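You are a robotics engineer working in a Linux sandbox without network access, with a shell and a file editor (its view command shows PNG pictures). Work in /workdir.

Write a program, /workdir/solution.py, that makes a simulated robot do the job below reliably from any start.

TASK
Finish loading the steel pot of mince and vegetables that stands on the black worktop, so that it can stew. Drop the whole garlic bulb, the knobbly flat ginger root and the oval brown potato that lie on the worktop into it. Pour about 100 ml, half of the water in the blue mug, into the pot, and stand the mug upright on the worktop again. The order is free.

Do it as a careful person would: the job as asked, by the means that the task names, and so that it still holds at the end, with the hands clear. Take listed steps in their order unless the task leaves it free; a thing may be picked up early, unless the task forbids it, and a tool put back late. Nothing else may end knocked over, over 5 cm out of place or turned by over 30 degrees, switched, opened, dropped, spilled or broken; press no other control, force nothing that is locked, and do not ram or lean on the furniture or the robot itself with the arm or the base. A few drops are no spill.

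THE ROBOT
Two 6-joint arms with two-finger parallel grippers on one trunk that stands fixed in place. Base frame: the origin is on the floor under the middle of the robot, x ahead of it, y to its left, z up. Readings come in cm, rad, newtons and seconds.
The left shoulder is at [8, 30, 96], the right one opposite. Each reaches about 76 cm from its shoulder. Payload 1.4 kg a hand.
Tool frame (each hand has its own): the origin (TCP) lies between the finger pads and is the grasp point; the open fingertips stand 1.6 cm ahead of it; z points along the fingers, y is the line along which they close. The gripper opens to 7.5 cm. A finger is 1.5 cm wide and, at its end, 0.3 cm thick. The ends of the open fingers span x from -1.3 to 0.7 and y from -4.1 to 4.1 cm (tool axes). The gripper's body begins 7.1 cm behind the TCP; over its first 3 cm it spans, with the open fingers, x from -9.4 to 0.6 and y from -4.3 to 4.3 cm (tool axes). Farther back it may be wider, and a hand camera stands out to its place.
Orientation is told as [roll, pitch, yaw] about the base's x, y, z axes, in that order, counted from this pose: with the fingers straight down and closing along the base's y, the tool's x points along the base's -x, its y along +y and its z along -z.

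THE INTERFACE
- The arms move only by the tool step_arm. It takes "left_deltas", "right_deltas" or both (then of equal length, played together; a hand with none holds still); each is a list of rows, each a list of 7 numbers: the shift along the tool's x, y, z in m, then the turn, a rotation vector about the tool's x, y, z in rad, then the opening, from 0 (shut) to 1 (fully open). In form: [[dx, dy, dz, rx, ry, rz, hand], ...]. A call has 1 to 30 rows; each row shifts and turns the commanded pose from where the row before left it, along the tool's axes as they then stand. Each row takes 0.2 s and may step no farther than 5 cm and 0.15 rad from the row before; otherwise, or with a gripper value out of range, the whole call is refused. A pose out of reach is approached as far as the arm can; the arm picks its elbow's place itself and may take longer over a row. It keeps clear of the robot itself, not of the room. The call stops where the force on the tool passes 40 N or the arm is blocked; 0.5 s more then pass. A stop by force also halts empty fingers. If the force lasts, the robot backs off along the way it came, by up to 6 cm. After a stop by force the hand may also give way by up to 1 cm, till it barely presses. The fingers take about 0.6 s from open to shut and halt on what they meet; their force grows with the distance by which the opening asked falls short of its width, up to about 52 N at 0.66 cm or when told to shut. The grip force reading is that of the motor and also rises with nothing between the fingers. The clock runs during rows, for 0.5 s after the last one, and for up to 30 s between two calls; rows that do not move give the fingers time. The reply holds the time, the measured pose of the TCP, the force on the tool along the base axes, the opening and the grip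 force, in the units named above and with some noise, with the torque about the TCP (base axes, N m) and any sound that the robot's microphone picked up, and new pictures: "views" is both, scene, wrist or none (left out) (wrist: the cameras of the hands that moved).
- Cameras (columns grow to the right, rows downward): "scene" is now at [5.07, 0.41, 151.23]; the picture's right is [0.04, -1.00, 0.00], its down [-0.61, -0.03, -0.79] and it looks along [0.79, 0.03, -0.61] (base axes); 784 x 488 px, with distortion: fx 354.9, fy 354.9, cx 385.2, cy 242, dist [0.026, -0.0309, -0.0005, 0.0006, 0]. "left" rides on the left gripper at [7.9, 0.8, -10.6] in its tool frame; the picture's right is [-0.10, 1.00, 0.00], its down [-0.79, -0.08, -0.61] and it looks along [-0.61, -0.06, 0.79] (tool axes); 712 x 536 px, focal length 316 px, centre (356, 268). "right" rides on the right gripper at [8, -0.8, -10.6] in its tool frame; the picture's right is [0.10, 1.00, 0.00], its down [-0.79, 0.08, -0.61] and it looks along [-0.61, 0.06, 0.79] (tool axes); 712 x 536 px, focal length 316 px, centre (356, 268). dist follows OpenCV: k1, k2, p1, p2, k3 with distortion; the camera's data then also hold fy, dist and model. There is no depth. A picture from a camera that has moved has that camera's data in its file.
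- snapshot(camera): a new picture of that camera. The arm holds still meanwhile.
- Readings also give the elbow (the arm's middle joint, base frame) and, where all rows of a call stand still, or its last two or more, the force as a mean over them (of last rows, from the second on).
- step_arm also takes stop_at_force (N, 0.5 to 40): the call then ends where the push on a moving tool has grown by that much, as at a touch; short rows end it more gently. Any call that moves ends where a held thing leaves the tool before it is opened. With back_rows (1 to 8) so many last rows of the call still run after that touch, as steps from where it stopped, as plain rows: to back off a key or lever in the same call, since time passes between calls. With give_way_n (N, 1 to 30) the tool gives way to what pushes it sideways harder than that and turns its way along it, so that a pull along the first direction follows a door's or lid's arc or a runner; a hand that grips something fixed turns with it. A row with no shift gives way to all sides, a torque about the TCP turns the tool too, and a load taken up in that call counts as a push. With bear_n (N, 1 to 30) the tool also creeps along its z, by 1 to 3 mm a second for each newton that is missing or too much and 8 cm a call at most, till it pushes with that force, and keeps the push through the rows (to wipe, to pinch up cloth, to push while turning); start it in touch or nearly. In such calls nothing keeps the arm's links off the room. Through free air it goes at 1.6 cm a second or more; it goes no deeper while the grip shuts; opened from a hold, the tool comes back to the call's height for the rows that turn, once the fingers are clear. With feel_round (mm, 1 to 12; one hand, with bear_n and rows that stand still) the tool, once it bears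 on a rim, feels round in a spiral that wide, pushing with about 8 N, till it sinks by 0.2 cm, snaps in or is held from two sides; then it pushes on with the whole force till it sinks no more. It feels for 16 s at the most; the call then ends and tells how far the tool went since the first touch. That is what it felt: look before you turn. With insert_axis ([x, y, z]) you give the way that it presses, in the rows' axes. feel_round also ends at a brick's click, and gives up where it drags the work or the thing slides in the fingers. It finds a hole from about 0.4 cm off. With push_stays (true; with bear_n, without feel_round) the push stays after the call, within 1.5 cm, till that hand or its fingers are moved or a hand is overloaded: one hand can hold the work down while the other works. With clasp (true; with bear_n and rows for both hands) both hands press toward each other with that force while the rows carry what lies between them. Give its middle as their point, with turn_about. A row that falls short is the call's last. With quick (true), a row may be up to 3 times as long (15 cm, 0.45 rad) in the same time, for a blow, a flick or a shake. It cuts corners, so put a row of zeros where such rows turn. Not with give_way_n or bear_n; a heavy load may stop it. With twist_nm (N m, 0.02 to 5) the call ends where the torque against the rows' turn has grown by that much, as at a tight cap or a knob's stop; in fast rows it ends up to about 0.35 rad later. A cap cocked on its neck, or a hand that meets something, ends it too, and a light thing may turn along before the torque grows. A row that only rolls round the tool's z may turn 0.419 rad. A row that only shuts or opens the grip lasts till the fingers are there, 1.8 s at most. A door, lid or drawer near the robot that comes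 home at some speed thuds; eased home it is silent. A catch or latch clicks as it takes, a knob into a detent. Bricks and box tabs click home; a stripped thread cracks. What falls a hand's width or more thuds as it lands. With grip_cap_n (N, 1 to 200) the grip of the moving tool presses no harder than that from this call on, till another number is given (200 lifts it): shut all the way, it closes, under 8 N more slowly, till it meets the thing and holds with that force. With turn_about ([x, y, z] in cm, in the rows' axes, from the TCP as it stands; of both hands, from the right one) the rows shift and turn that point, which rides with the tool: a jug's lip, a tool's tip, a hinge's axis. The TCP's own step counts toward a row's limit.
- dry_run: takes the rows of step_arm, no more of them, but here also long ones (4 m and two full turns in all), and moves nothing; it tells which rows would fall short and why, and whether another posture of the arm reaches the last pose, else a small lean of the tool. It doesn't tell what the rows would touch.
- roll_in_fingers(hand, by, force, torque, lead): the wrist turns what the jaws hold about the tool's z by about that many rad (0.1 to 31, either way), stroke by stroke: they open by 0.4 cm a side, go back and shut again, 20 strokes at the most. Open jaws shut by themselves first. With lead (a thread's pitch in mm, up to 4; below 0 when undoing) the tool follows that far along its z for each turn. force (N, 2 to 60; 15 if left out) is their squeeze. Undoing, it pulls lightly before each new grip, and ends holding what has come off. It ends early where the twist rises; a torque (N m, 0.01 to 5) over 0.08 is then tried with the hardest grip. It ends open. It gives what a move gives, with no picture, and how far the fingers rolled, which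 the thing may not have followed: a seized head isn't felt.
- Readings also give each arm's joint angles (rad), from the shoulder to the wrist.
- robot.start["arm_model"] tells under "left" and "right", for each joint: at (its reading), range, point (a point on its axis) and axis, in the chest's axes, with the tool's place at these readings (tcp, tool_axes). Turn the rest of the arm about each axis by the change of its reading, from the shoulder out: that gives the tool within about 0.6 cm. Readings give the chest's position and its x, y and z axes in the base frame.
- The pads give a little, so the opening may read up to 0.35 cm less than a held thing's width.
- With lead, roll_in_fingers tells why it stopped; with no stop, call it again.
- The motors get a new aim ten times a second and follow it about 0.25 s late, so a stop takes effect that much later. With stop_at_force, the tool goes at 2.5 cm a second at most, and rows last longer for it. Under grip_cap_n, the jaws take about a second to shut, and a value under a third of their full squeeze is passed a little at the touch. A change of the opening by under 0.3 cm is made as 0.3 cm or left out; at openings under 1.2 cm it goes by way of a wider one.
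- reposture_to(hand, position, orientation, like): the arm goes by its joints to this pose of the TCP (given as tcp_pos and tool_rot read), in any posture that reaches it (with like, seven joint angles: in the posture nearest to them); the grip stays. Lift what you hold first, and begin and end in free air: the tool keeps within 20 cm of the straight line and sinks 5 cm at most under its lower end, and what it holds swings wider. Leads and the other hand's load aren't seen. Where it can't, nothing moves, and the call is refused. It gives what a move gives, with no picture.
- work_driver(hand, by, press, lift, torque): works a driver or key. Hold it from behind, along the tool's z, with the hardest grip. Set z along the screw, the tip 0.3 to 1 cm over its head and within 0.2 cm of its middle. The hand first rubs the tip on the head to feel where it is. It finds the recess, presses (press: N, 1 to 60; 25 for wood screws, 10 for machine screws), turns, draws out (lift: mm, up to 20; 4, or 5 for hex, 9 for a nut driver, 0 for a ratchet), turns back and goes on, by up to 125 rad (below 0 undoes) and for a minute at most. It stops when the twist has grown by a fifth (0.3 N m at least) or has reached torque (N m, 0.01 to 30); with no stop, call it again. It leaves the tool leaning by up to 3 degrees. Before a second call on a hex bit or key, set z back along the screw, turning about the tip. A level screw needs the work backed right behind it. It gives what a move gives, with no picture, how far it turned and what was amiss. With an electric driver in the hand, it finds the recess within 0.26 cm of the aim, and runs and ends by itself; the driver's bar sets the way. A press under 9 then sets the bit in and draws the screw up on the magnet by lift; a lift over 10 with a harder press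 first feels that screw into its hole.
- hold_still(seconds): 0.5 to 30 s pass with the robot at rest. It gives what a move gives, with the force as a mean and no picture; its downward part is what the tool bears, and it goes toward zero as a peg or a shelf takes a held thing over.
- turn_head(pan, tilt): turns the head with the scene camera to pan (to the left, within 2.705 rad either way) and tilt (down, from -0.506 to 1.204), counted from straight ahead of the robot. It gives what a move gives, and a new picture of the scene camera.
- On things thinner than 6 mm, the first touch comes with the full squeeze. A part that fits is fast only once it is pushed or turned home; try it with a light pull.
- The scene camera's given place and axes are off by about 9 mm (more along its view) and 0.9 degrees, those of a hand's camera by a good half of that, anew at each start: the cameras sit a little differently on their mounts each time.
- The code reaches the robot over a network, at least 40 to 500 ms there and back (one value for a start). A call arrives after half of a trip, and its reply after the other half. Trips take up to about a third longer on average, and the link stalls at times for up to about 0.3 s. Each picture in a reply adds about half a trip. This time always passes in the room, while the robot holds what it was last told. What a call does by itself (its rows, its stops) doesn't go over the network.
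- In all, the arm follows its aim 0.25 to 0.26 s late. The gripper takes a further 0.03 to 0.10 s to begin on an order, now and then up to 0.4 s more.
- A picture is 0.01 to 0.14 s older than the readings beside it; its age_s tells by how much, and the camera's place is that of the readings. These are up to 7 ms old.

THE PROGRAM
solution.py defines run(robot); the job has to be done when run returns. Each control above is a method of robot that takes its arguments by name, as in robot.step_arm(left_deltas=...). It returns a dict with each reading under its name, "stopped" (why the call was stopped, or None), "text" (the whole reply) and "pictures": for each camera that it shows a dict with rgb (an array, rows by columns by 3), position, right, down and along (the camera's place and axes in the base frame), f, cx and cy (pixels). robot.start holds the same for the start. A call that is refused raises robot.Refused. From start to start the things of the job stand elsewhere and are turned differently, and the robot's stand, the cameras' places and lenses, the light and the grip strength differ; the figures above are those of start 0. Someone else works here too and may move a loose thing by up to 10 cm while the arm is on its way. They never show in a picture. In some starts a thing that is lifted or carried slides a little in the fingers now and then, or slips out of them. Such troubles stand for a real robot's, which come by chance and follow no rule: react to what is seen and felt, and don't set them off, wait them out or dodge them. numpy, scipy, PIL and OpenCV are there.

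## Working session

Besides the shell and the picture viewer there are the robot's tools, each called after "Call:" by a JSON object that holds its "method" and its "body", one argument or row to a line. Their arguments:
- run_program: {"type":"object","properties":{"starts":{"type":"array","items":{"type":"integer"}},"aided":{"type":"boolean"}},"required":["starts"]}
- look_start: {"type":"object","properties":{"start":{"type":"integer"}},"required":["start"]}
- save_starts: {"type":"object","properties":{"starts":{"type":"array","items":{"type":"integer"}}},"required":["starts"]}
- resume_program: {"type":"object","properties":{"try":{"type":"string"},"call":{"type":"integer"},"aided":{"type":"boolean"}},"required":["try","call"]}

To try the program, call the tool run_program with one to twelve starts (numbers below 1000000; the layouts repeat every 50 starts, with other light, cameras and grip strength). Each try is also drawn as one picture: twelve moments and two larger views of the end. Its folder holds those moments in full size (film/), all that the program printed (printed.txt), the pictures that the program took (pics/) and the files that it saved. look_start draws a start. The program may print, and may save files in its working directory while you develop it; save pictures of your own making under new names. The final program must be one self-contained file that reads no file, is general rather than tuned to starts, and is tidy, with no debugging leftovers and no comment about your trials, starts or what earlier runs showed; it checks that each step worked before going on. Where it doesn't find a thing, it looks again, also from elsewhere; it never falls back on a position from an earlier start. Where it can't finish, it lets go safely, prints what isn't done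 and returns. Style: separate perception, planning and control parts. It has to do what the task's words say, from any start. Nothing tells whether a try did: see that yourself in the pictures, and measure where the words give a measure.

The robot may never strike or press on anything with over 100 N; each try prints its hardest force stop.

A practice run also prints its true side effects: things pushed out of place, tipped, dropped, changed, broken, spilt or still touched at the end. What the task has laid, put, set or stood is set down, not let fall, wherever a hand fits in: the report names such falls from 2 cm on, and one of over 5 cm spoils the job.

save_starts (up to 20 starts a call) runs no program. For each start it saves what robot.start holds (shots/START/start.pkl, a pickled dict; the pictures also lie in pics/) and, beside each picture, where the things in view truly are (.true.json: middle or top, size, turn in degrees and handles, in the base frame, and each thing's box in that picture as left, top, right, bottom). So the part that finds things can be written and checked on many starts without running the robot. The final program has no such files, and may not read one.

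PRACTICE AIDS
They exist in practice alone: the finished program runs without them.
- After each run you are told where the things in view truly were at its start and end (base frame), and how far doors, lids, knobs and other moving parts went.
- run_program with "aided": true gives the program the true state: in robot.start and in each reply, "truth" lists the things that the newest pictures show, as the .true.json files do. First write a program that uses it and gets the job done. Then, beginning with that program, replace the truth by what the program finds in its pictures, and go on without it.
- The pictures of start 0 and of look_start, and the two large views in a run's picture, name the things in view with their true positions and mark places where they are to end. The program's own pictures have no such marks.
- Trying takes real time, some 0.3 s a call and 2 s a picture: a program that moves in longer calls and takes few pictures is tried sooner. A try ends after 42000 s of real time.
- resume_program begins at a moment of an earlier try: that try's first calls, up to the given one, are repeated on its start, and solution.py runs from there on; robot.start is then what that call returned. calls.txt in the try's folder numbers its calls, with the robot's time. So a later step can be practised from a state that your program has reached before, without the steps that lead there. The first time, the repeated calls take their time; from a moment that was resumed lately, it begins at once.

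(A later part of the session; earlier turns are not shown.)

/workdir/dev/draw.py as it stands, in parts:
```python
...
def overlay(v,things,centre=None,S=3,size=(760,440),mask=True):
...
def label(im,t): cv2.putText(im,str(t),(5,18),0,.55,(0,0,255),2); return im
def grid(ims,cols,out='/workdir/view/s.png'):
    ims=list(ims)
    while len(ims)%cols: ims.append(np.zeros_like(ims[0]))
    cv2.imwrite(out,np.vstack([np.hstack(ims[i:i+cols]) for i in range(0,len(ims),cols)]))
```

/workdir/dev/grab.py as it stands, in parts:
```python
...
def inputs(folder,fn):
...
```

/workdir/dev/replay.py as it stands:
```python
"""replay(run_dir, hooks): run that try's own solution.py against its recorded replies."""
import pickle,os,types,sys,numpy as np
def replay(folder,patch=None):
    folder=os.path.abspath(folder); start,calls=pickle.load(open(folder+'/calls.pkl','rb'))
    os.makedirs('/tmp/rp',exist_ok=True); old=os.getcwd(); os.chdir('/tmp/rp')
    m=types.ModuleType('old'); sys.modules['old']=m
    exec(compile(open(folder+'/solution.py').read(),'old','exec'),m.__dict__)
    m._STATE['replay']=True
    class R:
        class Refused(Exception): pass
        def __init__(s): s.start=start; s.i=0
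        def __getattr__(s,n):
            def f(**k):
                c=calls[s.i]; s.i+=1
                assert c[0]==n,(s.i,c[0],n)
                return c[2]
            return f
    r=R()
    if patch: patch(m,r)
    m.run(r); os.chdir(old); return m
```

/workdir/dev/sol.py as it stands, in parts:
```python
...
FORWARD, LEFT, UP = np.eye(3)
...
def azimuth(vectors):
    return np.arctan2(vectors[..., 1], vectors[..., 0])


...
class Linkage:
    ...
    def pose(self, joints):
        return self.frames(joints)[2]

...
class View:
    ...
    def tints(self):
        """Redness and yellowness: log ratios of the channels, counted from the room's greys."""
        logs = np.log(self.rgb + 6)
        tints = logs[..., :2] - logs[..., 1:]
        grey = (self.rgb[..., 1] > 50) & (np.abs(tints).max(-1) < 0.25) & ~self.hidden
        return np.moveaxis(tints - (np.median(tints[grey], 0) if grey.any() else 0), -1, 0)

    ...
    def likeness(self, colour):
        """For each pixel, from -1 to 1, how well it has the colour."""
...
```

```bash
cd /workdir; cat src/60_control.py; cat dev/rec.py | head -80; cat dev/grab.py
```

```text
# ======================================================================================
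# Control
# ======================================================================================

ROW_SECONDS = 0.2
LANDMARK_TOLERANCE = 1.7


class Mishap(Exception):
    """A step did not work out as it should have."""


def required(value, problem):
    if value is None:
        raise Mishap(problem)
    return value


class Arm:
    """Moves one arm along planned postures, and learns from its camera where the hand truly is.

    The true joint angles differ from those read by offsets, and the scene as the head saw it is shifted
    against the arm; a Kalman filter tracks both. The soft joints are commanded ahead of the aim by what
    the load, the friction and the last error call for.
    """
    FRICTION = np.radians([0.22, 0.42, 0.35, 0.3, 0.18, 0.22])

    def __init__(self, robot, side):
        self.robot, self.side = robot, side
        self.motors, self.linkage = Linkage(side), Linkage(side)
        self.reply = robot.start
        self.command = self.read_pose
        self.opening = FULL_OPENING
        self.mount = self.read_pose.inverse() @ View(robot.start["pictures"][side]).camera
        self.lead, self.way = np.zeros((2, 6))
        self.doubt = np.diag(np.r_[np.radians([1.5, 1.0, 1.0, 3.0, 3.0, 3.5]), 1.0, 1.0, 0.5] ** 2)
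        self.load = NO_LOAD
        self.tolerance = LANDMARK_TOLERANCE

    def reading(self, name):
        return self.reply[f"{self.side}_{name}"]

    @property
    def read_pose(self):
        axes = Rotation.from_euler("xyz", self.reading("tool_rot")).as_matrix() @ FINGERS_DOWN
        return Pose(np.array(self.reading("tcp_pos"), float), axes)

    @property
    def joints(self):
        return self.motors.joints(self.read_pose) + self.linkage.offsets

    @property
    def tool(self):
        return self.linkage.pose(self.joints)

    @property
    def width(self):
        return self.reading("width")

    def command_for(self, joints, sag):
        """The pose to command so that the joints come to rest in this posture."""
        return self.motors.pose(joints - self.linkage.offsets - sag + self.lead + self.FRICTION * self.way)

    def play(self, poses, **options):
        """Send the tool through these commanded poses, one row for each."""
        rows, grip = [], np.clip(self.opening / FULL_OPENING, 0, 1)
        for pose in poses:
            step = self.command.inverse() @ pose
            turn = rotation_vector(step.axes)
            count = max(1, math.ceil(length(step.position) / 4.5), math.ceil(length(turn) / 0.14))
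            for k in range(count):
                shift = rotation(-turn * k / count) @ step.position / count / 100
                rows.append([float(value) for value in (*shift, *(turn / count), grip)])
            self.command = pose
        for first in range(0, len(rows), 30):
            try:
                self.reply = self.robot.step_arm(**{f"{self.side}_deltas": rows[first:first + 30]}, **options)
                notes = [str(note) for name, note in self.reply.items() if "out of reach" in name]
                reason = self.reply["stopped"] or "; ".join(notes)
            except self.robot.Refused as refusal:
                reason = str(refusal)
            if reason:
                self.take_up_after_stop(reason)
                raise Mishap(f"the {self.side} arm was stopped ({reason})")

    def take_up_after_stop(self, reason):
        """A stop drops the command to where the tool was, and a load that is left bends the joints anew."""
        if "left the tool" in reason:
            self.load = NO_LOAD
        if self.load[3] and "blocked" in reason:
            lag = self.linkage.lag(self.joints, self.load)
            self.linkage.most_lag = np.clip(lag + 0.01, 0.09, self.linkage.most_lag)
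        self.way = np.sign(self.linkage.sag(self.joints, self.load))
        self.infer_command()

    def infer_command(self):
        """Take the command to be what holds the arm, free in the air, where it is."""
        self.lead = np.zeros(6)
        self.command = self.command_for(self.joints, self.linkage.sag(self.joints, self.load))

    def follow(self, path, speed=18.0, turn_speed=0.5, load=None, rest=0):
        """Go along a path of postures, easing in and out; the load changes to the given one on the way."""
        poses = self.linkage.pose(path)
        turns = length(rotation_vector(poses.axes[1:] @ np.swapaxes(poses.axes[:-1], 1, 2)))
        steps = np.maximum(length(np.diff(poses.position, axis=0)) / speed, turns / turn_speed)
        times = np.cumsum(np.r_[0, steps + 1e-6])
        load = self.load if load is None else load
        count = max(math.ceil(1.4 * times[-1] / ROW_SECONDS) + 1, 2 if load is self.load else 6)
        lead, previous, commands = self.lead, path[0], []
        for part in np.arange(1, count + 1) / count:
            eased = part - 0.7 * math.sin(TURN * part) / TURN
            joints = np.array([np.interp(eased * times[-1], times, column) for column in path.T])
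            self.way = np.clip(self.way + (joints - previous) / 0.002, -1, 1)
            self.lead = lead * (0.4 + 0.6 * math.exp(-length(joints - path[0]) / 0.4))
            sag = (1 - eased) * self.linkage.sag(joints, self.load) + eased * self.linkage.sag(joints, load)
            commands.append(self.command_for(joints, sag))
            previous = joints
        self.load = load
        self.play(commands + commands[-1:] * rest)

    def settle(self, goal, tolerance=0.2, tries=4):
        """Work off what is left of the error at a posture. Returns the remaining distance of the TCP."""
        aim = self.linkage.pose(goal)
        for attempt in range(tries + 1):
            miss = length(self.tool.position - aim.position)
            twist = length(rotation_vector(self.tool.axes @ aim.axes.T))
            if (miss < tolerance and twist < 0.06 * tolerance) or attempt == tries:
                return miss
            self.lead = np.clip(self.lead + 0.7 * (goal - self.joints), -0.06, 0.06)
            self.follow(np.array([goal, goal]))

    def move_straight(self, goal, speed=6.0, **options):
        path = straight_path(self.linkage, self.tool, goal)
        if self.linkage.margin(path[-1]) < -0.15:
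            raise Mishap(f"the {self.side} arm cannot reach that far")
        self.follow(path, speed, **options)
        return path[-1]

    def shut(self, squeeze):
        self.opening = 0.0
        self.play([self.command] * 5, grip_cap_n=squeeze)

    def open(self, opening, rows=1):
        """Open the fingers, evenly over this many rows."""
        for self.opening in np.linspace(self.width, opening, rows + 1)[1:]:
            self.play([self.command] * (1 + 2 // rows))

    def wait(self, seconds):
        self.play([self.command] * max(1, round(seconds / ROW_SECONDS)))

    def picture(self):
        self.play([self.command], views="wrist")
        return View(self.reply["pictures"][self.side])

    def calibrate_camera(self):
        """With the open hand before the tiled wall: find the camera's mount and the hand's true bearing."""
        view = self.picture()
        mount = camera_mount(view, self.read_pose)
        if mount is not None:
            self.mount = mount
        self.level(view)
        return mount is not None

    def look(self):
        return self.level(self.picture())

    def level(self, view):
        """Correct the hand's orientation by the room's straight edges in its view, and place the view."""
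        view.camera = self.tool @ self.mount
        hide_hand(view, self.tool, self.width)
        slopes = np.c_[self.linkage.jacobian(self.joints, self.tool.position)[3:], np.zeros((3, 3))]
        self.doubt[:6, :6] += np.eye(6) * 0.005 ** 2
        doubt = math.sqrt(np.trace(slopes @ self.doubt @ slopes.T) / 3)
        correction, noise = room_correction(view, doubt)
        self.learn(slopes, correction, noise + np.eye(3) * 0.004 ** 2)
        view.camera = self.tool @ self.mount
        return view

    def locate(self, view, thing):
        """Find a standing thing in this arm's view and use it as a landmark. Returns it as seen.

        A thing that is well off its place may have been moved. Only if it is still off after the head
        has looked again is the error taken to be the arm's.
        """
        slopes = np.c_[self.linkage.jacobian(self.joints, thing.position)[:3], np.eye(3)]
        self.doubt[6:, 6:] += np.eye(3) * 0.25 ** 2
        seen = required(find_again(view, thing, 3.2), f"the {thing.shape.name} is not where it was")
        error, noise = thing.position - seen.position, np.diag([0.45, 0.45, 0.05]) ** 2
        if length(error) > self.tolerance:
            self.tolerance += LANDMARK_TOLERANCE
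            self.doubt[6:, 6:] += np.eye(3) * 0.7 ** 2
            raise Mishap(f"the {thing.shape.name} is {length(error):.1f} cm from where it was")
        self.tolerance = LANDMARK_TOLERANCE
        in_view = view.camera.inverse() @ seen.pose
        self.learn(slopes, error, noise)
        view.camera = self.tool @ self.mount
        pose = view.camera @ in_view
        return standing(thing.shape, pose.position, azimuth(pose.axes[:, 0]))

    def learn(self, slopes, error, noise):
        gain = self.doubt @ slopes.T @ np.linalg.inv(slopes @ self.doubt @ slopes.T + noise)
        change = gain @ error
        self.linkage.offsets = self.linkage.offsets + change[:6]
        self.linkage.base = self.linkage.base + change[6:]
        self.doubt = self.doubt - gain @ slopes @ self.doubt


def head_view(robot, pan, tilt):
    """A levelled picture of the scene camera."""
    view = View(robot.turn_head(pan=pan, tilt=tilt)["pictures"]["scene"])
    view.camera = Pose(view.eye, rotation(room_correction(view, 0.018)[0]) @ view.camera.axes)
    return view


# ---- practice harness ----
import pickle as _pk, traceback as _tb
np.set_printoptions(suppress=True,precision=2,linewidth=220)
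_DBG=open('dbg.txt','w'); _CALLS=[]; _STATE={}
def P(*a): print(f'[{len(_CALLS)}|{_STATE.get("clock",0):.0f}s]',*a,file=_DBG,flush=True)
def _truth(name):
    t=_STATE.get('truth')
    if isinstance(t,dict): t=t.get('things',t)
    for x in t or []:
        if x['name']==name: return x
class _Rec:
    def __init__(s,robot): s._r=robot; s.start=robot.start; s.Refused=robot.Refused
    def __getattr__(s,n):
        def f(**k):
            r=getattr(s._r,n)(**k); _CALLS.append((n,k,r)); _STATE['clock']=r.get('clock',_STATE.get('clock',0))
            if r.get('truth'): _STATE['truth']=r['truth']
            if r.get('stopped'): P('STOPPED',r['stopped'])
            for w in ('thud','sound','heard','click','splash'):
                if w in r['text']: P('TEXT',[l for l in r['text'].split('\n') if w in l]); break
            return r
        return f
def _wrap(owner,name,after,before=None):
    raw=owner[name] if isinstance(owner,dict) else owner.__dict__[name]; static=isinstance(raw,staticmethod); f=raw.__func__ if static else raw
    def g(*a,**k):
        b=before(*a,**k) if before else None
        r=f(*a,**k); after(r,b,*a,**k); return r
    if isinstance(owner,dict): owner[name]=g
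    else: setattr(owner,name,staticmethod(g) if static else g)
_G=globals(); _d=lambda x:np.degrees(x).round(1)
_wrap(Arm,'follow',lambda r,b,a,path,*x,**k:P('  go',a.side[0],a.tool.position.round(1),'err',a.tool.position-a.linkage.pose(path[-1]).position,'dq',_d(a.joints-path[-1]),'lead',_d(a.lead),'w',a.width))
_wrap(Arm,'learn',lambda r,b,a,s,e,n:P('  learn',a.side[0],*(('rot',_d(e),'sd',_d(np.sqrt(np.diag(n)))) if not s[:,6:].any() else ('pos',e)),'off',_d(a.linkage.offsets),'base',a.linkage.base-a.motors.base))
_wrap(Arm,'shut',lambda r,b,a,*x:P('shut',a.width,a.reading('finger_force')))
_wrap(Arm,'calibrate_camera',lambda r,b,a:P('mount',r,a.mount.position))
_f=lambda t:(*t.position[:2].round(1).tolist(),round(float(_d(azimuth(t.pose.axes[:,0])))))
_wrap(Scene,'survey',lambda r,b,j,w:P('survey',{n[:6]:_f(t) for n,t in j.things.items()},'in pot',{n[:6]:_f(t)[:2] for n,t in j.in_pot.items()}))
_wrap(Hand,'reach_for',lambda r,b,h,t,g,s:P('reached',t.shape.name,h.arm.side,'q',_d(h.arm.joints),'cost',round(r[1].cost,2),'width',r[1].width,'pitch',_d(angle_between(r[1].pose.z,-UP))))
def _seen(r,b,h,*a,**k):
    if r is None: P('held: NOT SEEN'); return
    P('held: moved',(h.held.pose.inverse()@r.pose).carry(np.array([9.5*UP]))[0]-9.5*UP,_d(rotation_vector(r.pose.axes@h.held.pose.axes.T)),'depth %.2f w %.2f'%(dot(r.top-FINGERTIP,r.pose.z),h.arm.width),'tilt',_d(angle_between((h.arm.tool@r.pose).z,UP)),'centre',(h.arm.tool@r.pose).carry(np.array([[1.9,0,4.75]]))[0],*(['truth',{k:v for k,v in (_truth('mug') or {}).items() if k in('centre','tilt')}] if _STATE.get('truth') else []))
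_wrap(Hand,'see_mug',_seen)
_wrap(_G,'find_water',lambda r,b,v,m,*a:P('water',r and round(r),'depth',r and round(depth_of_water(r),2)))
_wrap(Hand,'tip',lambda r,b,h,p,t,s:P('tipped to',_d(t),'is',_d(h.tilt),'lip',p.lip-h.scene.pot.position,'dir',_d(p.direction),'lip angle',_d((p.lip_angle+np.pi)%TURN-np.pi),'q',_d(h.arm.joints)))
_wrap(Arm,'wait',lambda r,b,a,s:P('waited',s,'tilt',[_d(h.tilt) for h in _STATE['job'].hands if h.held is not None],(_truth('mug') or {}).get('tilt')))
_wrap(Job,'__init__',lambda r,b,j,rb:_STATE.update(job=j))
def _rel(r,b,a,*x):
    j=_STATE['job']
    if POT.name in j.scene.things: P('opened at',a.tool.position-j.scene.pot.position,'w',a.width)
_wrap(Arm,'open',_rel)
_wrap(_G,'find_new_in_pot',lambda r,b,x,y,f,p:P('patch',f.name,ndimage.binary_opening(y&~ndimage.binary_dilation(x),np.ones((4,4))).sum()/16))
_wrap(_G,'find_moved_pot',lambda r,b,v,p:r and P('POT MOVED',(r.position-p.position)[:2]))
_wrap(Hand,'rate_pour',lambda r,b,h,m,w:r[0] and P('pour rating',h.arm.side,round(r[1],1),'wrist offset',_d(h.linkage.offsets[3])))
def _lag(r,b,a,*x,**k):
    if a.load[3]: P('  go lag',_d(a.motors.joints(a.command)-a.motors.joints(a.read_pose)),'model',_d(a.linkage.lag(a.joints,a.load)),'F',a.reading('force'))
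_wrap(Arm,'play',_lag)
_init=Mishap.__init__
def _mi(s,*a): _init(s,*a); P('MISHAP',*a)
Mishap.__init__=_mi
_run=run
def run(robot):
    try: _run(_Rec(robot))
    except Exception: P(_tb.format_exc()); print(_tb.format_exc()[-900:])
    finally:
        if not _STATE.get('replay'): _pk.dump((robot.start,_CALLS),open('calls.pkl','wb'))
"""grab.py folder: pickle the inputs of the perception calls of a run (plain data) to folder/inputs.pkl"""
import sys,pickle; sys.path.insert(0,'/workdir/dev')
from replay import replay
import numpy as np
def plain(m,x):
    if isinstance(x,m.View): return ('view',dict(rgb=x.rgb.astype(np.float16),focal=x.focal,centre=x.centre,hidden=x.hidden.copy(),cam=(x.camera.position.copy(),x.camera.axes.copy())))
    if isinstance(x,m.Thing): return ('thing',x.shape.name,x.shape not in (m.POT,m.MUG,m.BOTTLE,*m.FOODS),x.pose.position.copy(),x.pose.axes.copy())
    if isinstance(x,m.Shape): return ('shape',x.name)
    if isinstance(x,list): return ('list',[plain(m,y) for y in x])
    return ('raw',x)
def grab(folder,names=('find_held_mug','find_again','find_pot','find_water','patches_in_pot','find_food','find_mug')):
    out=[]
    def patch(m,r):
        for n in names:
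            def w(f,n=n):
                def g(*a):
                    args=[plain(m,x) for x in a]; res=f(*a)
                    h=[h for h in m._STATE['job'].hands if h.held is not None]
                    out.append(dict(fn=n,i=r.i,args=args,res=plain(m,res),truth=m._STATE.get('truth'),tool=(h[0].arm.tool.position,h[0].arm.tool.axes) if h else None)); return res
                return g
            setattr(m,n,w(getattr(m,n)))
    replay(folder,patch); pickle.dump(out,open(folder+'/inputs.pkl','wb'))
def inputs(folder,fn):
    import sol
    sh={s.name:s for s in (sol.POT,sol.MUG,sol.BOTTLE,*sol.FOODS)}
    def back(x):
        if x[0]=='view':
            v=object.__new__(sol.View); d=x[1]; v.rgb=d['rgb'].astype(np.float32); v.focal=d['focal']; v.centre=d['centre']; v.hidden=d['hidden']; v.camera=sol.Pose(*d['cam']); return v
        if x[0]=='thing': return sol.Thing(sol.overturned(sh[x[1]]) if x[2] else sh[x[1]],sol.Pose(x[3],x[4]))
        if x[0]=='shape': return sh[x[1]]
        if x[0]=='list': return [back(y) for y in x[1]]
        return x[1]
    return [dict(c,args=[back(a) for a in c['args']],res=back(c['res'])) for c in pickle.load(open(folder+'/inputs.pkl','rb')) if c['fn']==fn]
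if __name__=='__main__':
    for f in sys.argv[1:]: grab(f)
```

```bash
cd /workdir; nproc; for s in 71 72 122 50 64 68 101 70 73 36 37 38; do echo runs/023_start$s; done | xargs -P 6 -n 1 python3 dev/grab.py 2>&1 | tail -5; cat dev/draw.py; for s in 73 38 68 37; do echo == $s; grep -v '  go' runs/023_start$s/dbg.txt | sed -n '/patch potato/,$p' | cut -c1-220; done
```

```text
2
Looking again: the ginger root is 2.2 cm from where it was.
Looking again: the ginger root is 2.2 cm from where it was.
[ WARN:0@45.569] global loadsave.cpp:1063 imwrite_ Unsupported depth image for selected encoder is fallbacked to CV_8U.
Looking again: the ginger root is 2.9 cm from where it was.
Looking again: the ginger root is 1.9 cm from where it was.
from sol import *
def overlay(v,things,centre=None,S=3,size=(760,440),mask=True):
    im=v.rgb[:,:,::-1].copy()
    if mask: im[v.hidden]=im[v.hidden]*.6+np.array([60,0,0])
    im=im.clip(0,255).astype(np.uint8)
    u=v.centre if centre is None else v.project(np.asarray(centre,float)); o=np.array(size)/2-S*u
    im=cv2.warpAffine(im,np.array([[S,0,o[0]],[0,S,o[1]]]),size,flags=cv2.INTER_CUBIC if S>1 else cv2.INTER_AREA)
    for th in things:
        if th is None: continue
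        if th.shape is BOTTLE: P=[rim_outline(v,th,4.4,h)[0] for h in (0,15)]
        else:
            P=[o_[0][o_[2]] for _,o_ in outlines(v,th)]
            if th.shape.radius: P.append(th.balls[:,:3])
        for p in v.project(np.vstack(P))*S+o: cv2.circle(im,(int(p[0]*4),int(p[1]*4)),4,(0,255,0),-1,cv2.LINE_AA,2)
    return im
def label(im,t): cv2.putText(im,str(t),(5,18),0,.55,(0,0,255),2); return im
def grid(ims,cols,out='/workdir/view/s.png'):
    ims=list(ims)
    while len(ims)%cols: ims.append(np.zeros_like(ims[0]))
    cv2.imwrite(out,np.vstack([np.hstack(ims[i:i+cols]) for i in range(0,len(ims),cols)]))
== 73
[24|68s] patch potato 42.8125
[24|68s] survey {'pot': (55.4, 6.9, 90), 'mug': (53.1, -22.3, -24), 'oil bo': (68.3, -24.7, 0), 'ginger': (44.0, -8.2, 0), 'garlic': (41.8, 18.8, 0)} in pot {'potato': (52.7, 5.0)}
[25|71s] survey {'pot': (55.3, 6.9, 90), 'mug': (53.1, -22.2, -24), 'oil bo': (68.3, -24.7, 0), 'ginger': (44.0, -8.2, 0), 'garlic': (41.8, 18.8, 0)} in pot {'potato': (52.7, 5.0)}
[27|81s]   learn l rot [ 0.8  0.4 -0.1] sd [0.2 0.3 0.4] off [ 0.2  0.   0.  -0.6  0.6 -1.9] base [0. 0. 0.]
[27|81s] MISHAP the ginger root is 2.2 cm from where it was
[29|89s] survey {'pot': (55.3, 7.0, 90), 'mug': (53.1, -22.2, -24), 'oil bo': (68.3, -24.7, 0), 'ginger': (44.0, -8.1, 0), 'garlic': (41.8, 18.9, 0)} in pot {'potato': (52.7, 5.0)}
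[31|100s]   learn l rot [0.1 0.  0. ] sd [0.2 0.3 0.4] off [ 0.2  0.1  0.1 -0.6  0.6 -1.9] base [0. 0. 0.]
[31|100s]   learn l pos [-1.94  0.15 -0.19] off [ 0.1  0.   0.2 -0.6  0.7 -1.8] base [-1.65  0.15 -0.16]
[33|104s]   learn l rot [ 0.   0.1 -0. ] sd [0.2 0.3 0.4] off [ 0.1  0.   0.2 -0.6  0.6 -1.8] base [-1.65  0.15 -0.15]
[33|104s]   learn l pos [ 0.05 -0.2   0.29] off [ 0.1 -0.1  0.2 -0.5  0.6 -1.9] base [-1.62  0.01 -0.02]
[34|108s] reached ginger root left q [-51.8  28.7  96.2  -0.3  29.5  12.8] cost 7.34 width 6.6 pitch 60.1
[34|108s] GINGER home [44.2  -8.08 91.99] -28.3 in tool [ 1.26 -0.02  1.33]
[35|109s] GINGER a w 7.49 F [2.5, -4.4, 0.6] tip [45.12 -8.5  93.2 ] head -17.2 truth ([45.0, -8.7, 93.4], 0.0, 0)
[36|111s] shut 5.58 49.7
[37|112s] GINGER b w 5.58 F [2.1, -2.7, -0.2] tip [45.13 -8.43 93.11] head -17.3 truth ([45.2, -8.9, 93.6], 0.0, 5)
[43|127s] opened at [-1.64  6.98  7.12] w 7.49
[45|135s] patch ginger root 29.0625
[45|135s] survey {'pot': (55.3, 6.9, 90), 'mug': (53.0, -22.2, -24), 'oil bo': (68.3, -24.7, 0), 'garlic': (41.7, 18.8, 0)} in pot {'potato': (52.7, 5.0), 'ginger': (53.9, 13.2)}
== 38
[28|64s] patch potato 44.125
[28|64s] survey {'pot': (65.7, 7.9, 90), 'mug': (65.5, -26.6, -159), 'oil bo': (78.3, -23.0, 0), 'ginger': (54.8, -7.0, 0), 'garlic': (52.5, 19.5, 0)} in pot {'potato': (63.8, 6.7)}
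[29|68s] survey {'pot': (65.7, 7.8, 90), 'mug': (65.4, -26.6, -159), 'oil bo': (78.3, -23.0, 0), 'ginger': (54.7, -7.0, 0), 'garlic': (52.4, 19.5, 0)} in pot {'potato': (63.8, 6.7)}
[31|76s]   learn r rot [-0.6  0.2 -0.5] sd [0.3 0.4 0.4] off [-0.1  0.8  0.4  2.6 -0.1 -2. ] base [0.87 0.93 0.1 ]
[31|76s]   learn r pos [-0.22 -0.17 -0.01] off [-0.1  0.8  0.6  2.5 -0.1 -2. ] base [0.78 0.85 0.14]
[33|79s]   learn r rot [-0.   0.1  0.3] sd [0.2 0.4 0.4] off [ 0.   0.8  0.6  2.5 -0.  -1.9] base [0.79 0.83 0.15]
[33|79s] MISHAP the ginger root is 2.9 cm from where it was
[35|86s] survey {'pot': (65.7, 7.8, 90), 'mug': (65.5, -26.6, -159), 'oil bo': (78.3, -23.5, 0), 'ginger': (54.8, -7.0, 0), 'garlic': (52.5, 19.5, 0)} in pot {'potato': (63.8, 6.7)}
[37|94s]   learn r rot [ 0.1  0.1 -0.4] sd [0.3 0.4 0.4] off [-0.1  0.8  0.6  2.5 -0.1 -2.1] base [0.79 0.83 0.15]
[37|94s]   learn r pos [ 0.03 -0.01 -0.01] off [-0.1  0.8  0.6  2.5 -0.1 -2.1] base [0.81 0.83 0.15]
[39|98s]   learn r rot [-0.2 -0.2  0.2] sd [0.2 0.4 0.3] off [-0.   0.8  0.6  2.5 -0.1 -1.9] base [0.81 0.81 0.12]
[39|98s] MISHAP the ginger root is 1.9 cm from where it was
[41|104s] survey {'pot': (65.7, 7.8, 90), 'mug': (65.5, -26.6, -159), 'oil bo': (78.3, -23.0, 0), 'ginger': (54.7, -7.0, 0), 'garlic': (52.4, 19.5, 0)} in pot {'potato': (63.8, 6.7)}
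[43|112s]   learn r rot [0.  0.2 0. ] sd [0.3 0.4 0.3] off [-0.   0.8  0.6  2.6 -0.  -1.9] base [0.81 0.81 0.13]
[43|112s]   learn r pos [ 0.   -0.08  0.08] off [-0.   0.8  0.6  2.6 -0.  -1.9] base [0.81 0.75 0.2 ]
[45|116s]   learn r rot [0.  0.3 0.2] sd [0.3 0.4 0.4] off [ 0.   0.9  0.6  2.6  0.1 -2. ] base [0.83 0.74 0.24]
[45|116s]   learn r pos [-1.28 -0.07  0.33] off [ 0.1  0.6  0.8  2.6  0.  -2. ] base [0.24 0.71 0.48]
[46|119s] reached ginger root right q [ 22.9  24.9 100.8  -0.9   5.3   3.7] cost 1.85 width 6.6 pitch 55.0
[46|119s] GINGER home [55.35 -6.95 91.99] 21.5 in tool [1.22 0.16 1.16]
[47|120s] GINGER a w 7.47 F [-5.1, -1.2, -0.8] tip [56.5  -6.49 93.01] head 29.4 truth ([55.0, -8.1, 93.4], 0.0, 0)
[48|121s] shut 6.06 56.3
[49|122s] GINGER b w 6.06 F [-2.8, -1.1, 0.1] tip [56.45 -6.51 92.97] head 29.4 truth ([55.3, -8.6, 93.4], 7.0, 0)
[56|136s] opened at [-3.14 -3.28 10.47] w 7.46
== 68
[30|67s] patch potato 16.9375
[30|67s] survey {'pot': (67.1, 16.5, 90), 'mug': (66.2, -17.8, -15), 'oil bo': (79.9, -15.2, 0), 'ginger': (55.8, 1.5, 0), 'garlic': (53.5, 28.2, 0)} in pot {'potato': (62.9, 13.9)}
[31|70s] survey {'pot': (67.2, 16.5, 90), 'mug': (66.2, -17.9, -15), 'oil bo': (79.9, -15.2, 0), 'ginger': (55.9, 1.5, 0), 'garlic': (53.5, 28.2, 0)} in pot {'potato': (62.9, 13.9)}
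[33|79s]   learn l rot [ 1.3 -0.3 -0.4] sd [0.3 0.5 0.4] off [-1.5  0.5  0.5  3.   1.4 -1.5] base [0. 0. 0.]
[33|79s] MISHAP the ginger root is 3.7 cm from where it was
[35|86s] survey {'pot': (67.2, 16.5, 90), 'mug': (66.2, -17.9, -15), 'oil bo': (79.9, -15.2, 0), 'ginger': (55.9, 1.5, 0), 'garlic': (53.5, 28.2, 0)} in pot {'potato': (62.9, 13.9)}
[37|94s]   learn l rot [0.3 0.2 0.1] sd [0.3 0.5 0.4] off [-1.4  0.6  0.6  3.   1.4 -1.6] base [0. 0. 0.]
[37|94s] MISHAP the ginger root is 3.7 cm from where it was
[39|101s] survey {'pot': (67.1, 16.5, 90), 'mug': (66.1, -17.9, -15), 'oil bo': (79.4, -15.2, 0), 'ginger': (55.8, 1.5, 0), 'garlic': (53.5, 28.2, 0)} in pot {'potato': (62.9, 13.9)}
[41|110s]   learn l rot [ 0.1 -0.2  0.1] sd [0.3 0.6 0.4] off [-1.4  0.5  0.5  3.   1.5 -1.6] base [0. 0. 0.]
[41|110s]   learn l pos [ 3.31  1.4  -0.19] off [-1.1  0.8  0.4  2.8  1.2 -1.8] base [ 2.79  1.13 -0.1 ]
[43|113s]   learn l rot [ 0.   0.5 -0.2] sd [0.3 0.5 0.4] off [-1.   0.8  0.5  2.9  1.  -1.8] base [ 2.81  1.1  -0.04]
[43|113s]   learn l pos [-0.28 -0.03  0.1 ] off [-1.   0.8  0.5  2.9  1.1 -1.8] base [2.67 1.09 0.03]
[44|115s] reached ginger root left q [-41.4  34.5  84.1  14.4  38.1  29.8] cost 2.47 width 6.6 pitch 57.5
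[44|115s] GINGER home [55.7   1.39 92.  ] -2.7 in tool [1.18 0.04 1.15]
[45|116s] GINGER a w 7.5 F [-5.1, 3.4, -0.2] tip [56.88  1.47 93.02] head 5.7 truth ([55.0, 1.1, 93.4], 0.0, 0)
[46|118s] shut 6.47 59.2
[47|118s] GINGER b w 6.47 F [-6.2, 3.6, 0.8] tip [56.91  1.48 93.  ] head 5.4 truth ([55.0, 0.9, 93.4], -1.0, 0)
[53|132s] opened at [-0.42  6.36  6.64] w 7.47
== 37
[26|72s] patch potato 48.5625
[26|72s] survey {'pot': (67.6, 9.9, 90), 'mug': (66.6, -25.0, -21), 'oil bo': (80.4, -21.9, 0), 'ginger': (55.9, -5.4, 0), 'garlic': (53.6, 21.9, 0)} in pot {'potato': (65.7, 8.5)}
[27|76s] survey {'pot': (67.5, 9.9, -90), 'mug': (66.6, -25.0, -21), 'oil bo': (80.4, -21.9, 0), 'ginger': (55.9, -5.4, 0), 'garlic': (53.5, 21.9, 0)} in pot {'potato': (65.7, 8.5)}
[29|86s]   learn l rot [ 2.  -0.1 -0.4] sd [0.3 0.4 0.4] off [-1.3  0.4  0.4  1.3  2.  -1.3] base [0. 0. 0.]
[29|86s] MISHAP the ginger root is 2.2 cm from where it was
[31|95s] survey {'pot': (67.6, 9.9, 90), 'mug': (66.7, -25.0, -21), 'oil bo': (80.4, -21.9, 0), 'ginger': (55.9, -5.4, 0), 'garlic': (53.6, 21.9, 0)} in pot {'potato': (65.7, 8.5)}
[33|105s]   learn l rot [0.2 0.  0.2] sd [0.3 0.4 0.4] off [-1.3  0.4  0.4  1.4  2.1 -1.3] base [0. 0. 0.]
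[33|105s]   learn l pos [ 2.4   0.11 -0.34] off [-1.   0.8  0.4  1.   2.  -1.4] base [ 1.95  0.06 -0.09]
[35|108s]   learn l rot [ 0.1  0.  -0.1] sd [0.3 0.4 0.4] off [-1.1  0.8  0.4  1.   2.  -1.5] base [ 1.96  0.08 -0.09]
[35|108s]   learn l pos [-0.72 -0.29  0.03] off [-1.2  0.8  0.5  1.   2.  -1.4] base [ 1.61 -0.05 -0.07]
[38|114s] reached ginger root left q [-45.3  49.7  56.8  30.9  43.   36.7] cost 1.75 width 6.6 pitch 57.5
[38|114s] GINGER home [56.01 -5.33 92.  ] 0.8 in tool [1.29 0.16 0.93]
[39|115s] GINGER a w 7.5 F [1.4, -2.8, 1.3] tip [57.44 -5.27 92.97] head 8.8 truth ([55.0, -5.0, 93.4], 0.0, 0)
[40|118s] shut 6.51 58.8
[41|119s] GINGER b w 6.51 F [-0.2, 0.0, 0.4] tip [57.47 -5.28 92.89] head 8.7 truth ([55.1, -5.1, 93.4], 0.0, 0)
[48|135s] opened at [-0.32  5.55 10.15] w 7.5
[50|142s] patch ginger root 33.5
[50|142s] survey {'pot': (67.6, 9.9, 90), 'mug': (66.6, -25.0, -21), 'oil bo': (80.4, -21.9, 0), 'garlic': (53.6, 21.9, 0)} in pot {'potato': (65.7, 8.5), 'ginger': (66.5, 15.0)}
```

```bash
cd /workdir; cat > dev/fa.py <<'E'
from grab import inputs
from draw import *
import sys,glob
ims=[]
for s in sys.argv[1:]:
    for c in inputs('/workdir/runs/023_start'+s,'find_again'):
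        v,t,span=c['args']
        if 'ginger' not in t.shape.name: continue
        r=c['res']
        ims.append(label(overlay(v,[r],t.position+UP,S=2,size=(480,330)),f"{s} {c['i']} {None if r is None else ((r.position-t.position).round(1),round(np.degrees(azimuth(r.pose.axes[:,0]))))}"))
grid(ims,4)
E
python3 dev/fa.py 73 38 68 50 && echo ok
```

```text
ok
```

View /workdir/view/s.png

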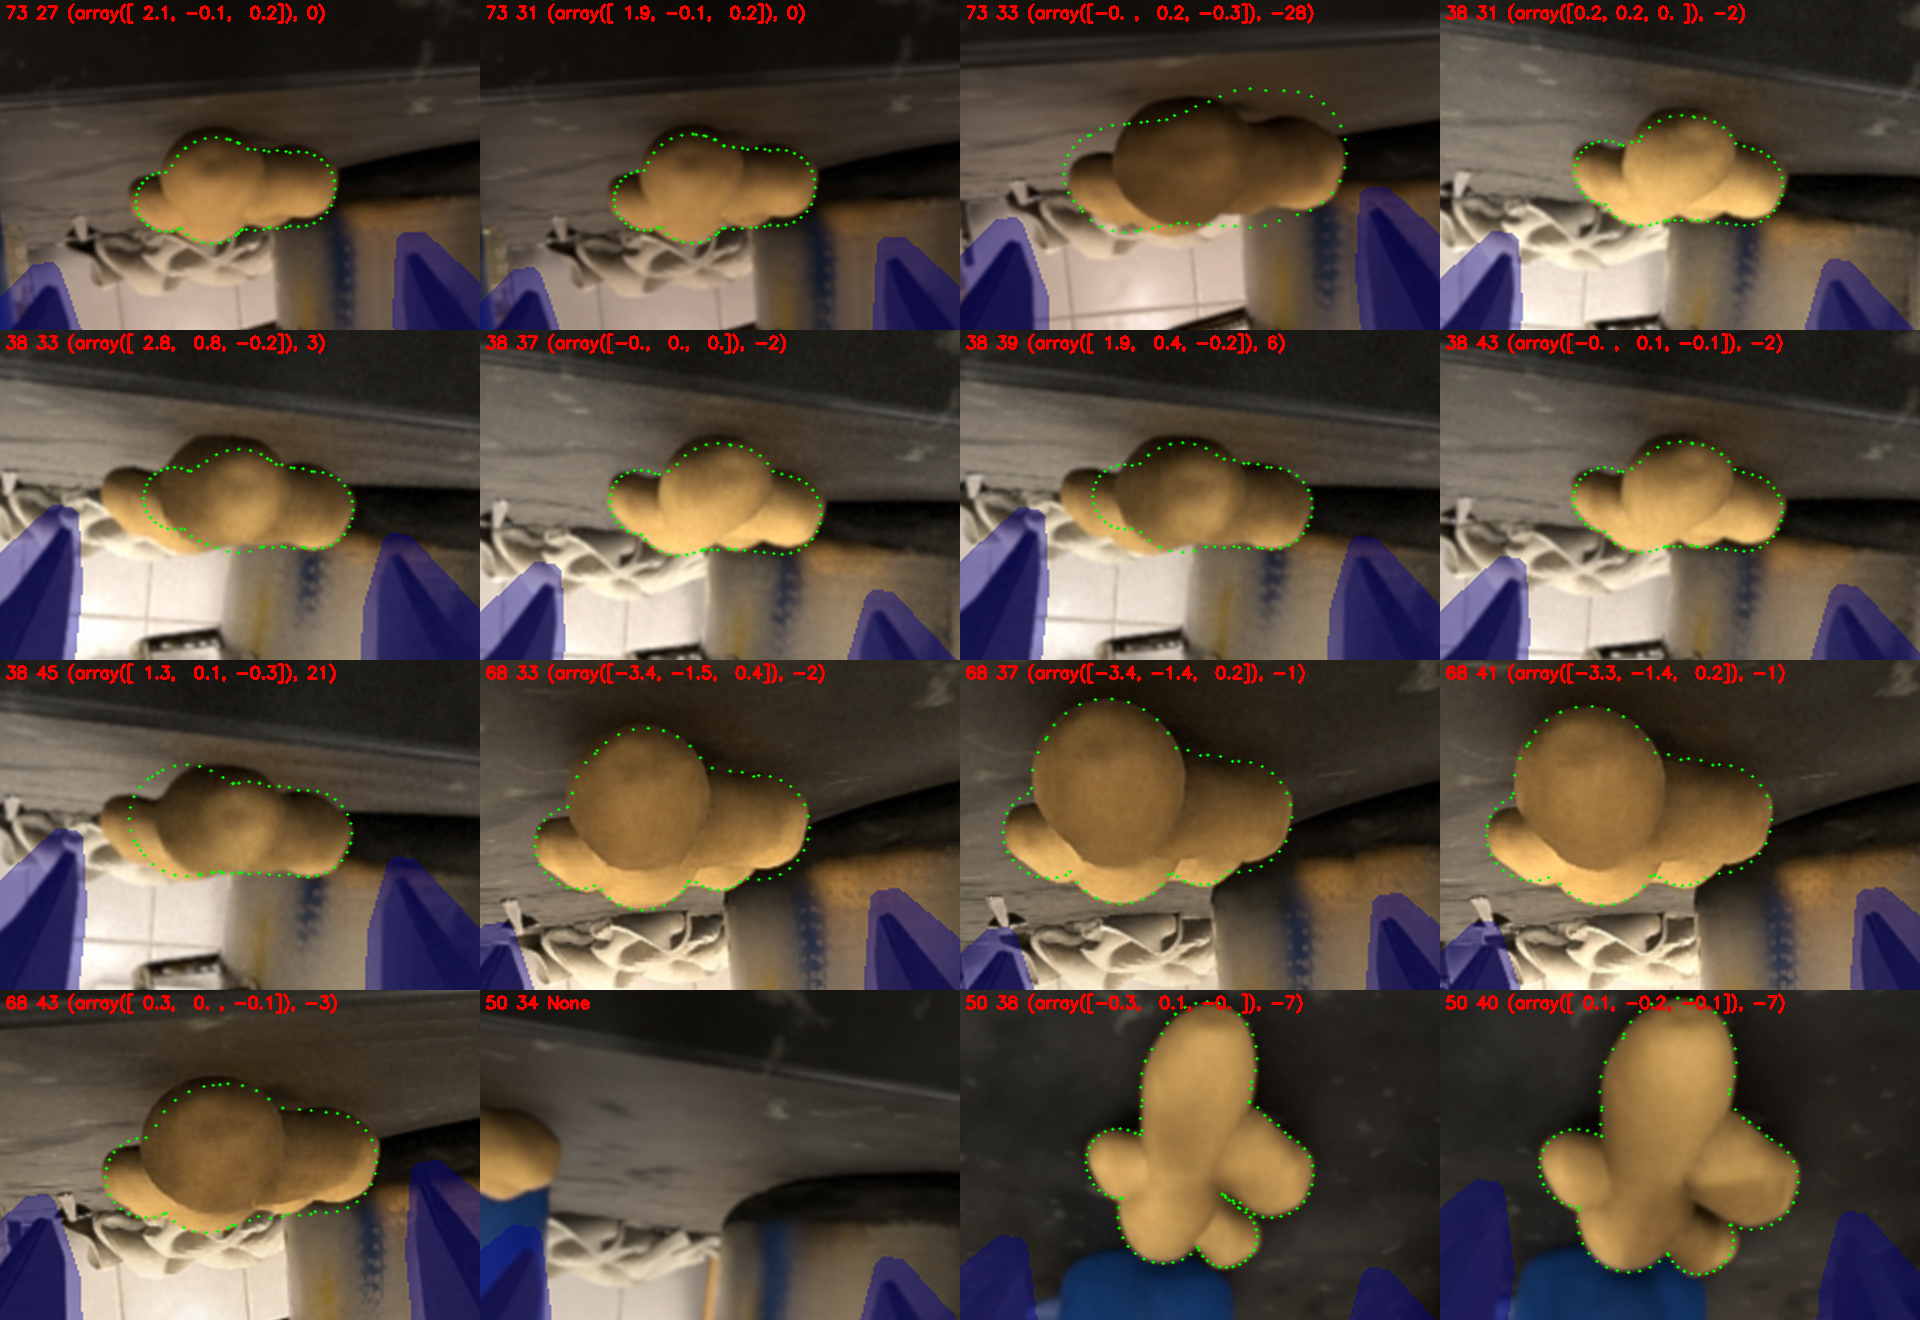

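```bash
cd /workdir; cat > dev/fb.py <<'E'
from grab import inputs
from draw import *
import sol,sys,glob,pickle
cs=[]
for f in sorted(glob.glob('/workdir/runs/02[23]_start*/inputs.pkl')):
    for c in inputs(f[:-11],'find_again'):
        if c['args'][1].shape.colour=='tan': c['s']=f.split('/')[-2]; cs.append(c)
print(len(cs))
ims=[]
for c in cs:
    v,t,_=c['args']
    if (c['s'][-2:],c['i']) in [('73',33),('38',33),('38',45),('68',43)]:
        keep=v.rgb.copy(); y=v.tints[1].copy(); r=v.tints[0].copy(); lk=v.likeness('tan'); b=v.brightness
        for im in (keep,np.dstack([y*300]*3),np.dstack([(y+r)*200]*3),np.dstack([(lk+1)*120]*3)):
            v.rgb=im.astype(np.float32); ims.append(overlay(v,[],t.position+UP,S=2,size=(480,330),mask=False))
grid(ims,4)
E
python3 dev/fb.py && echo ok
```

```text
62
ok
```

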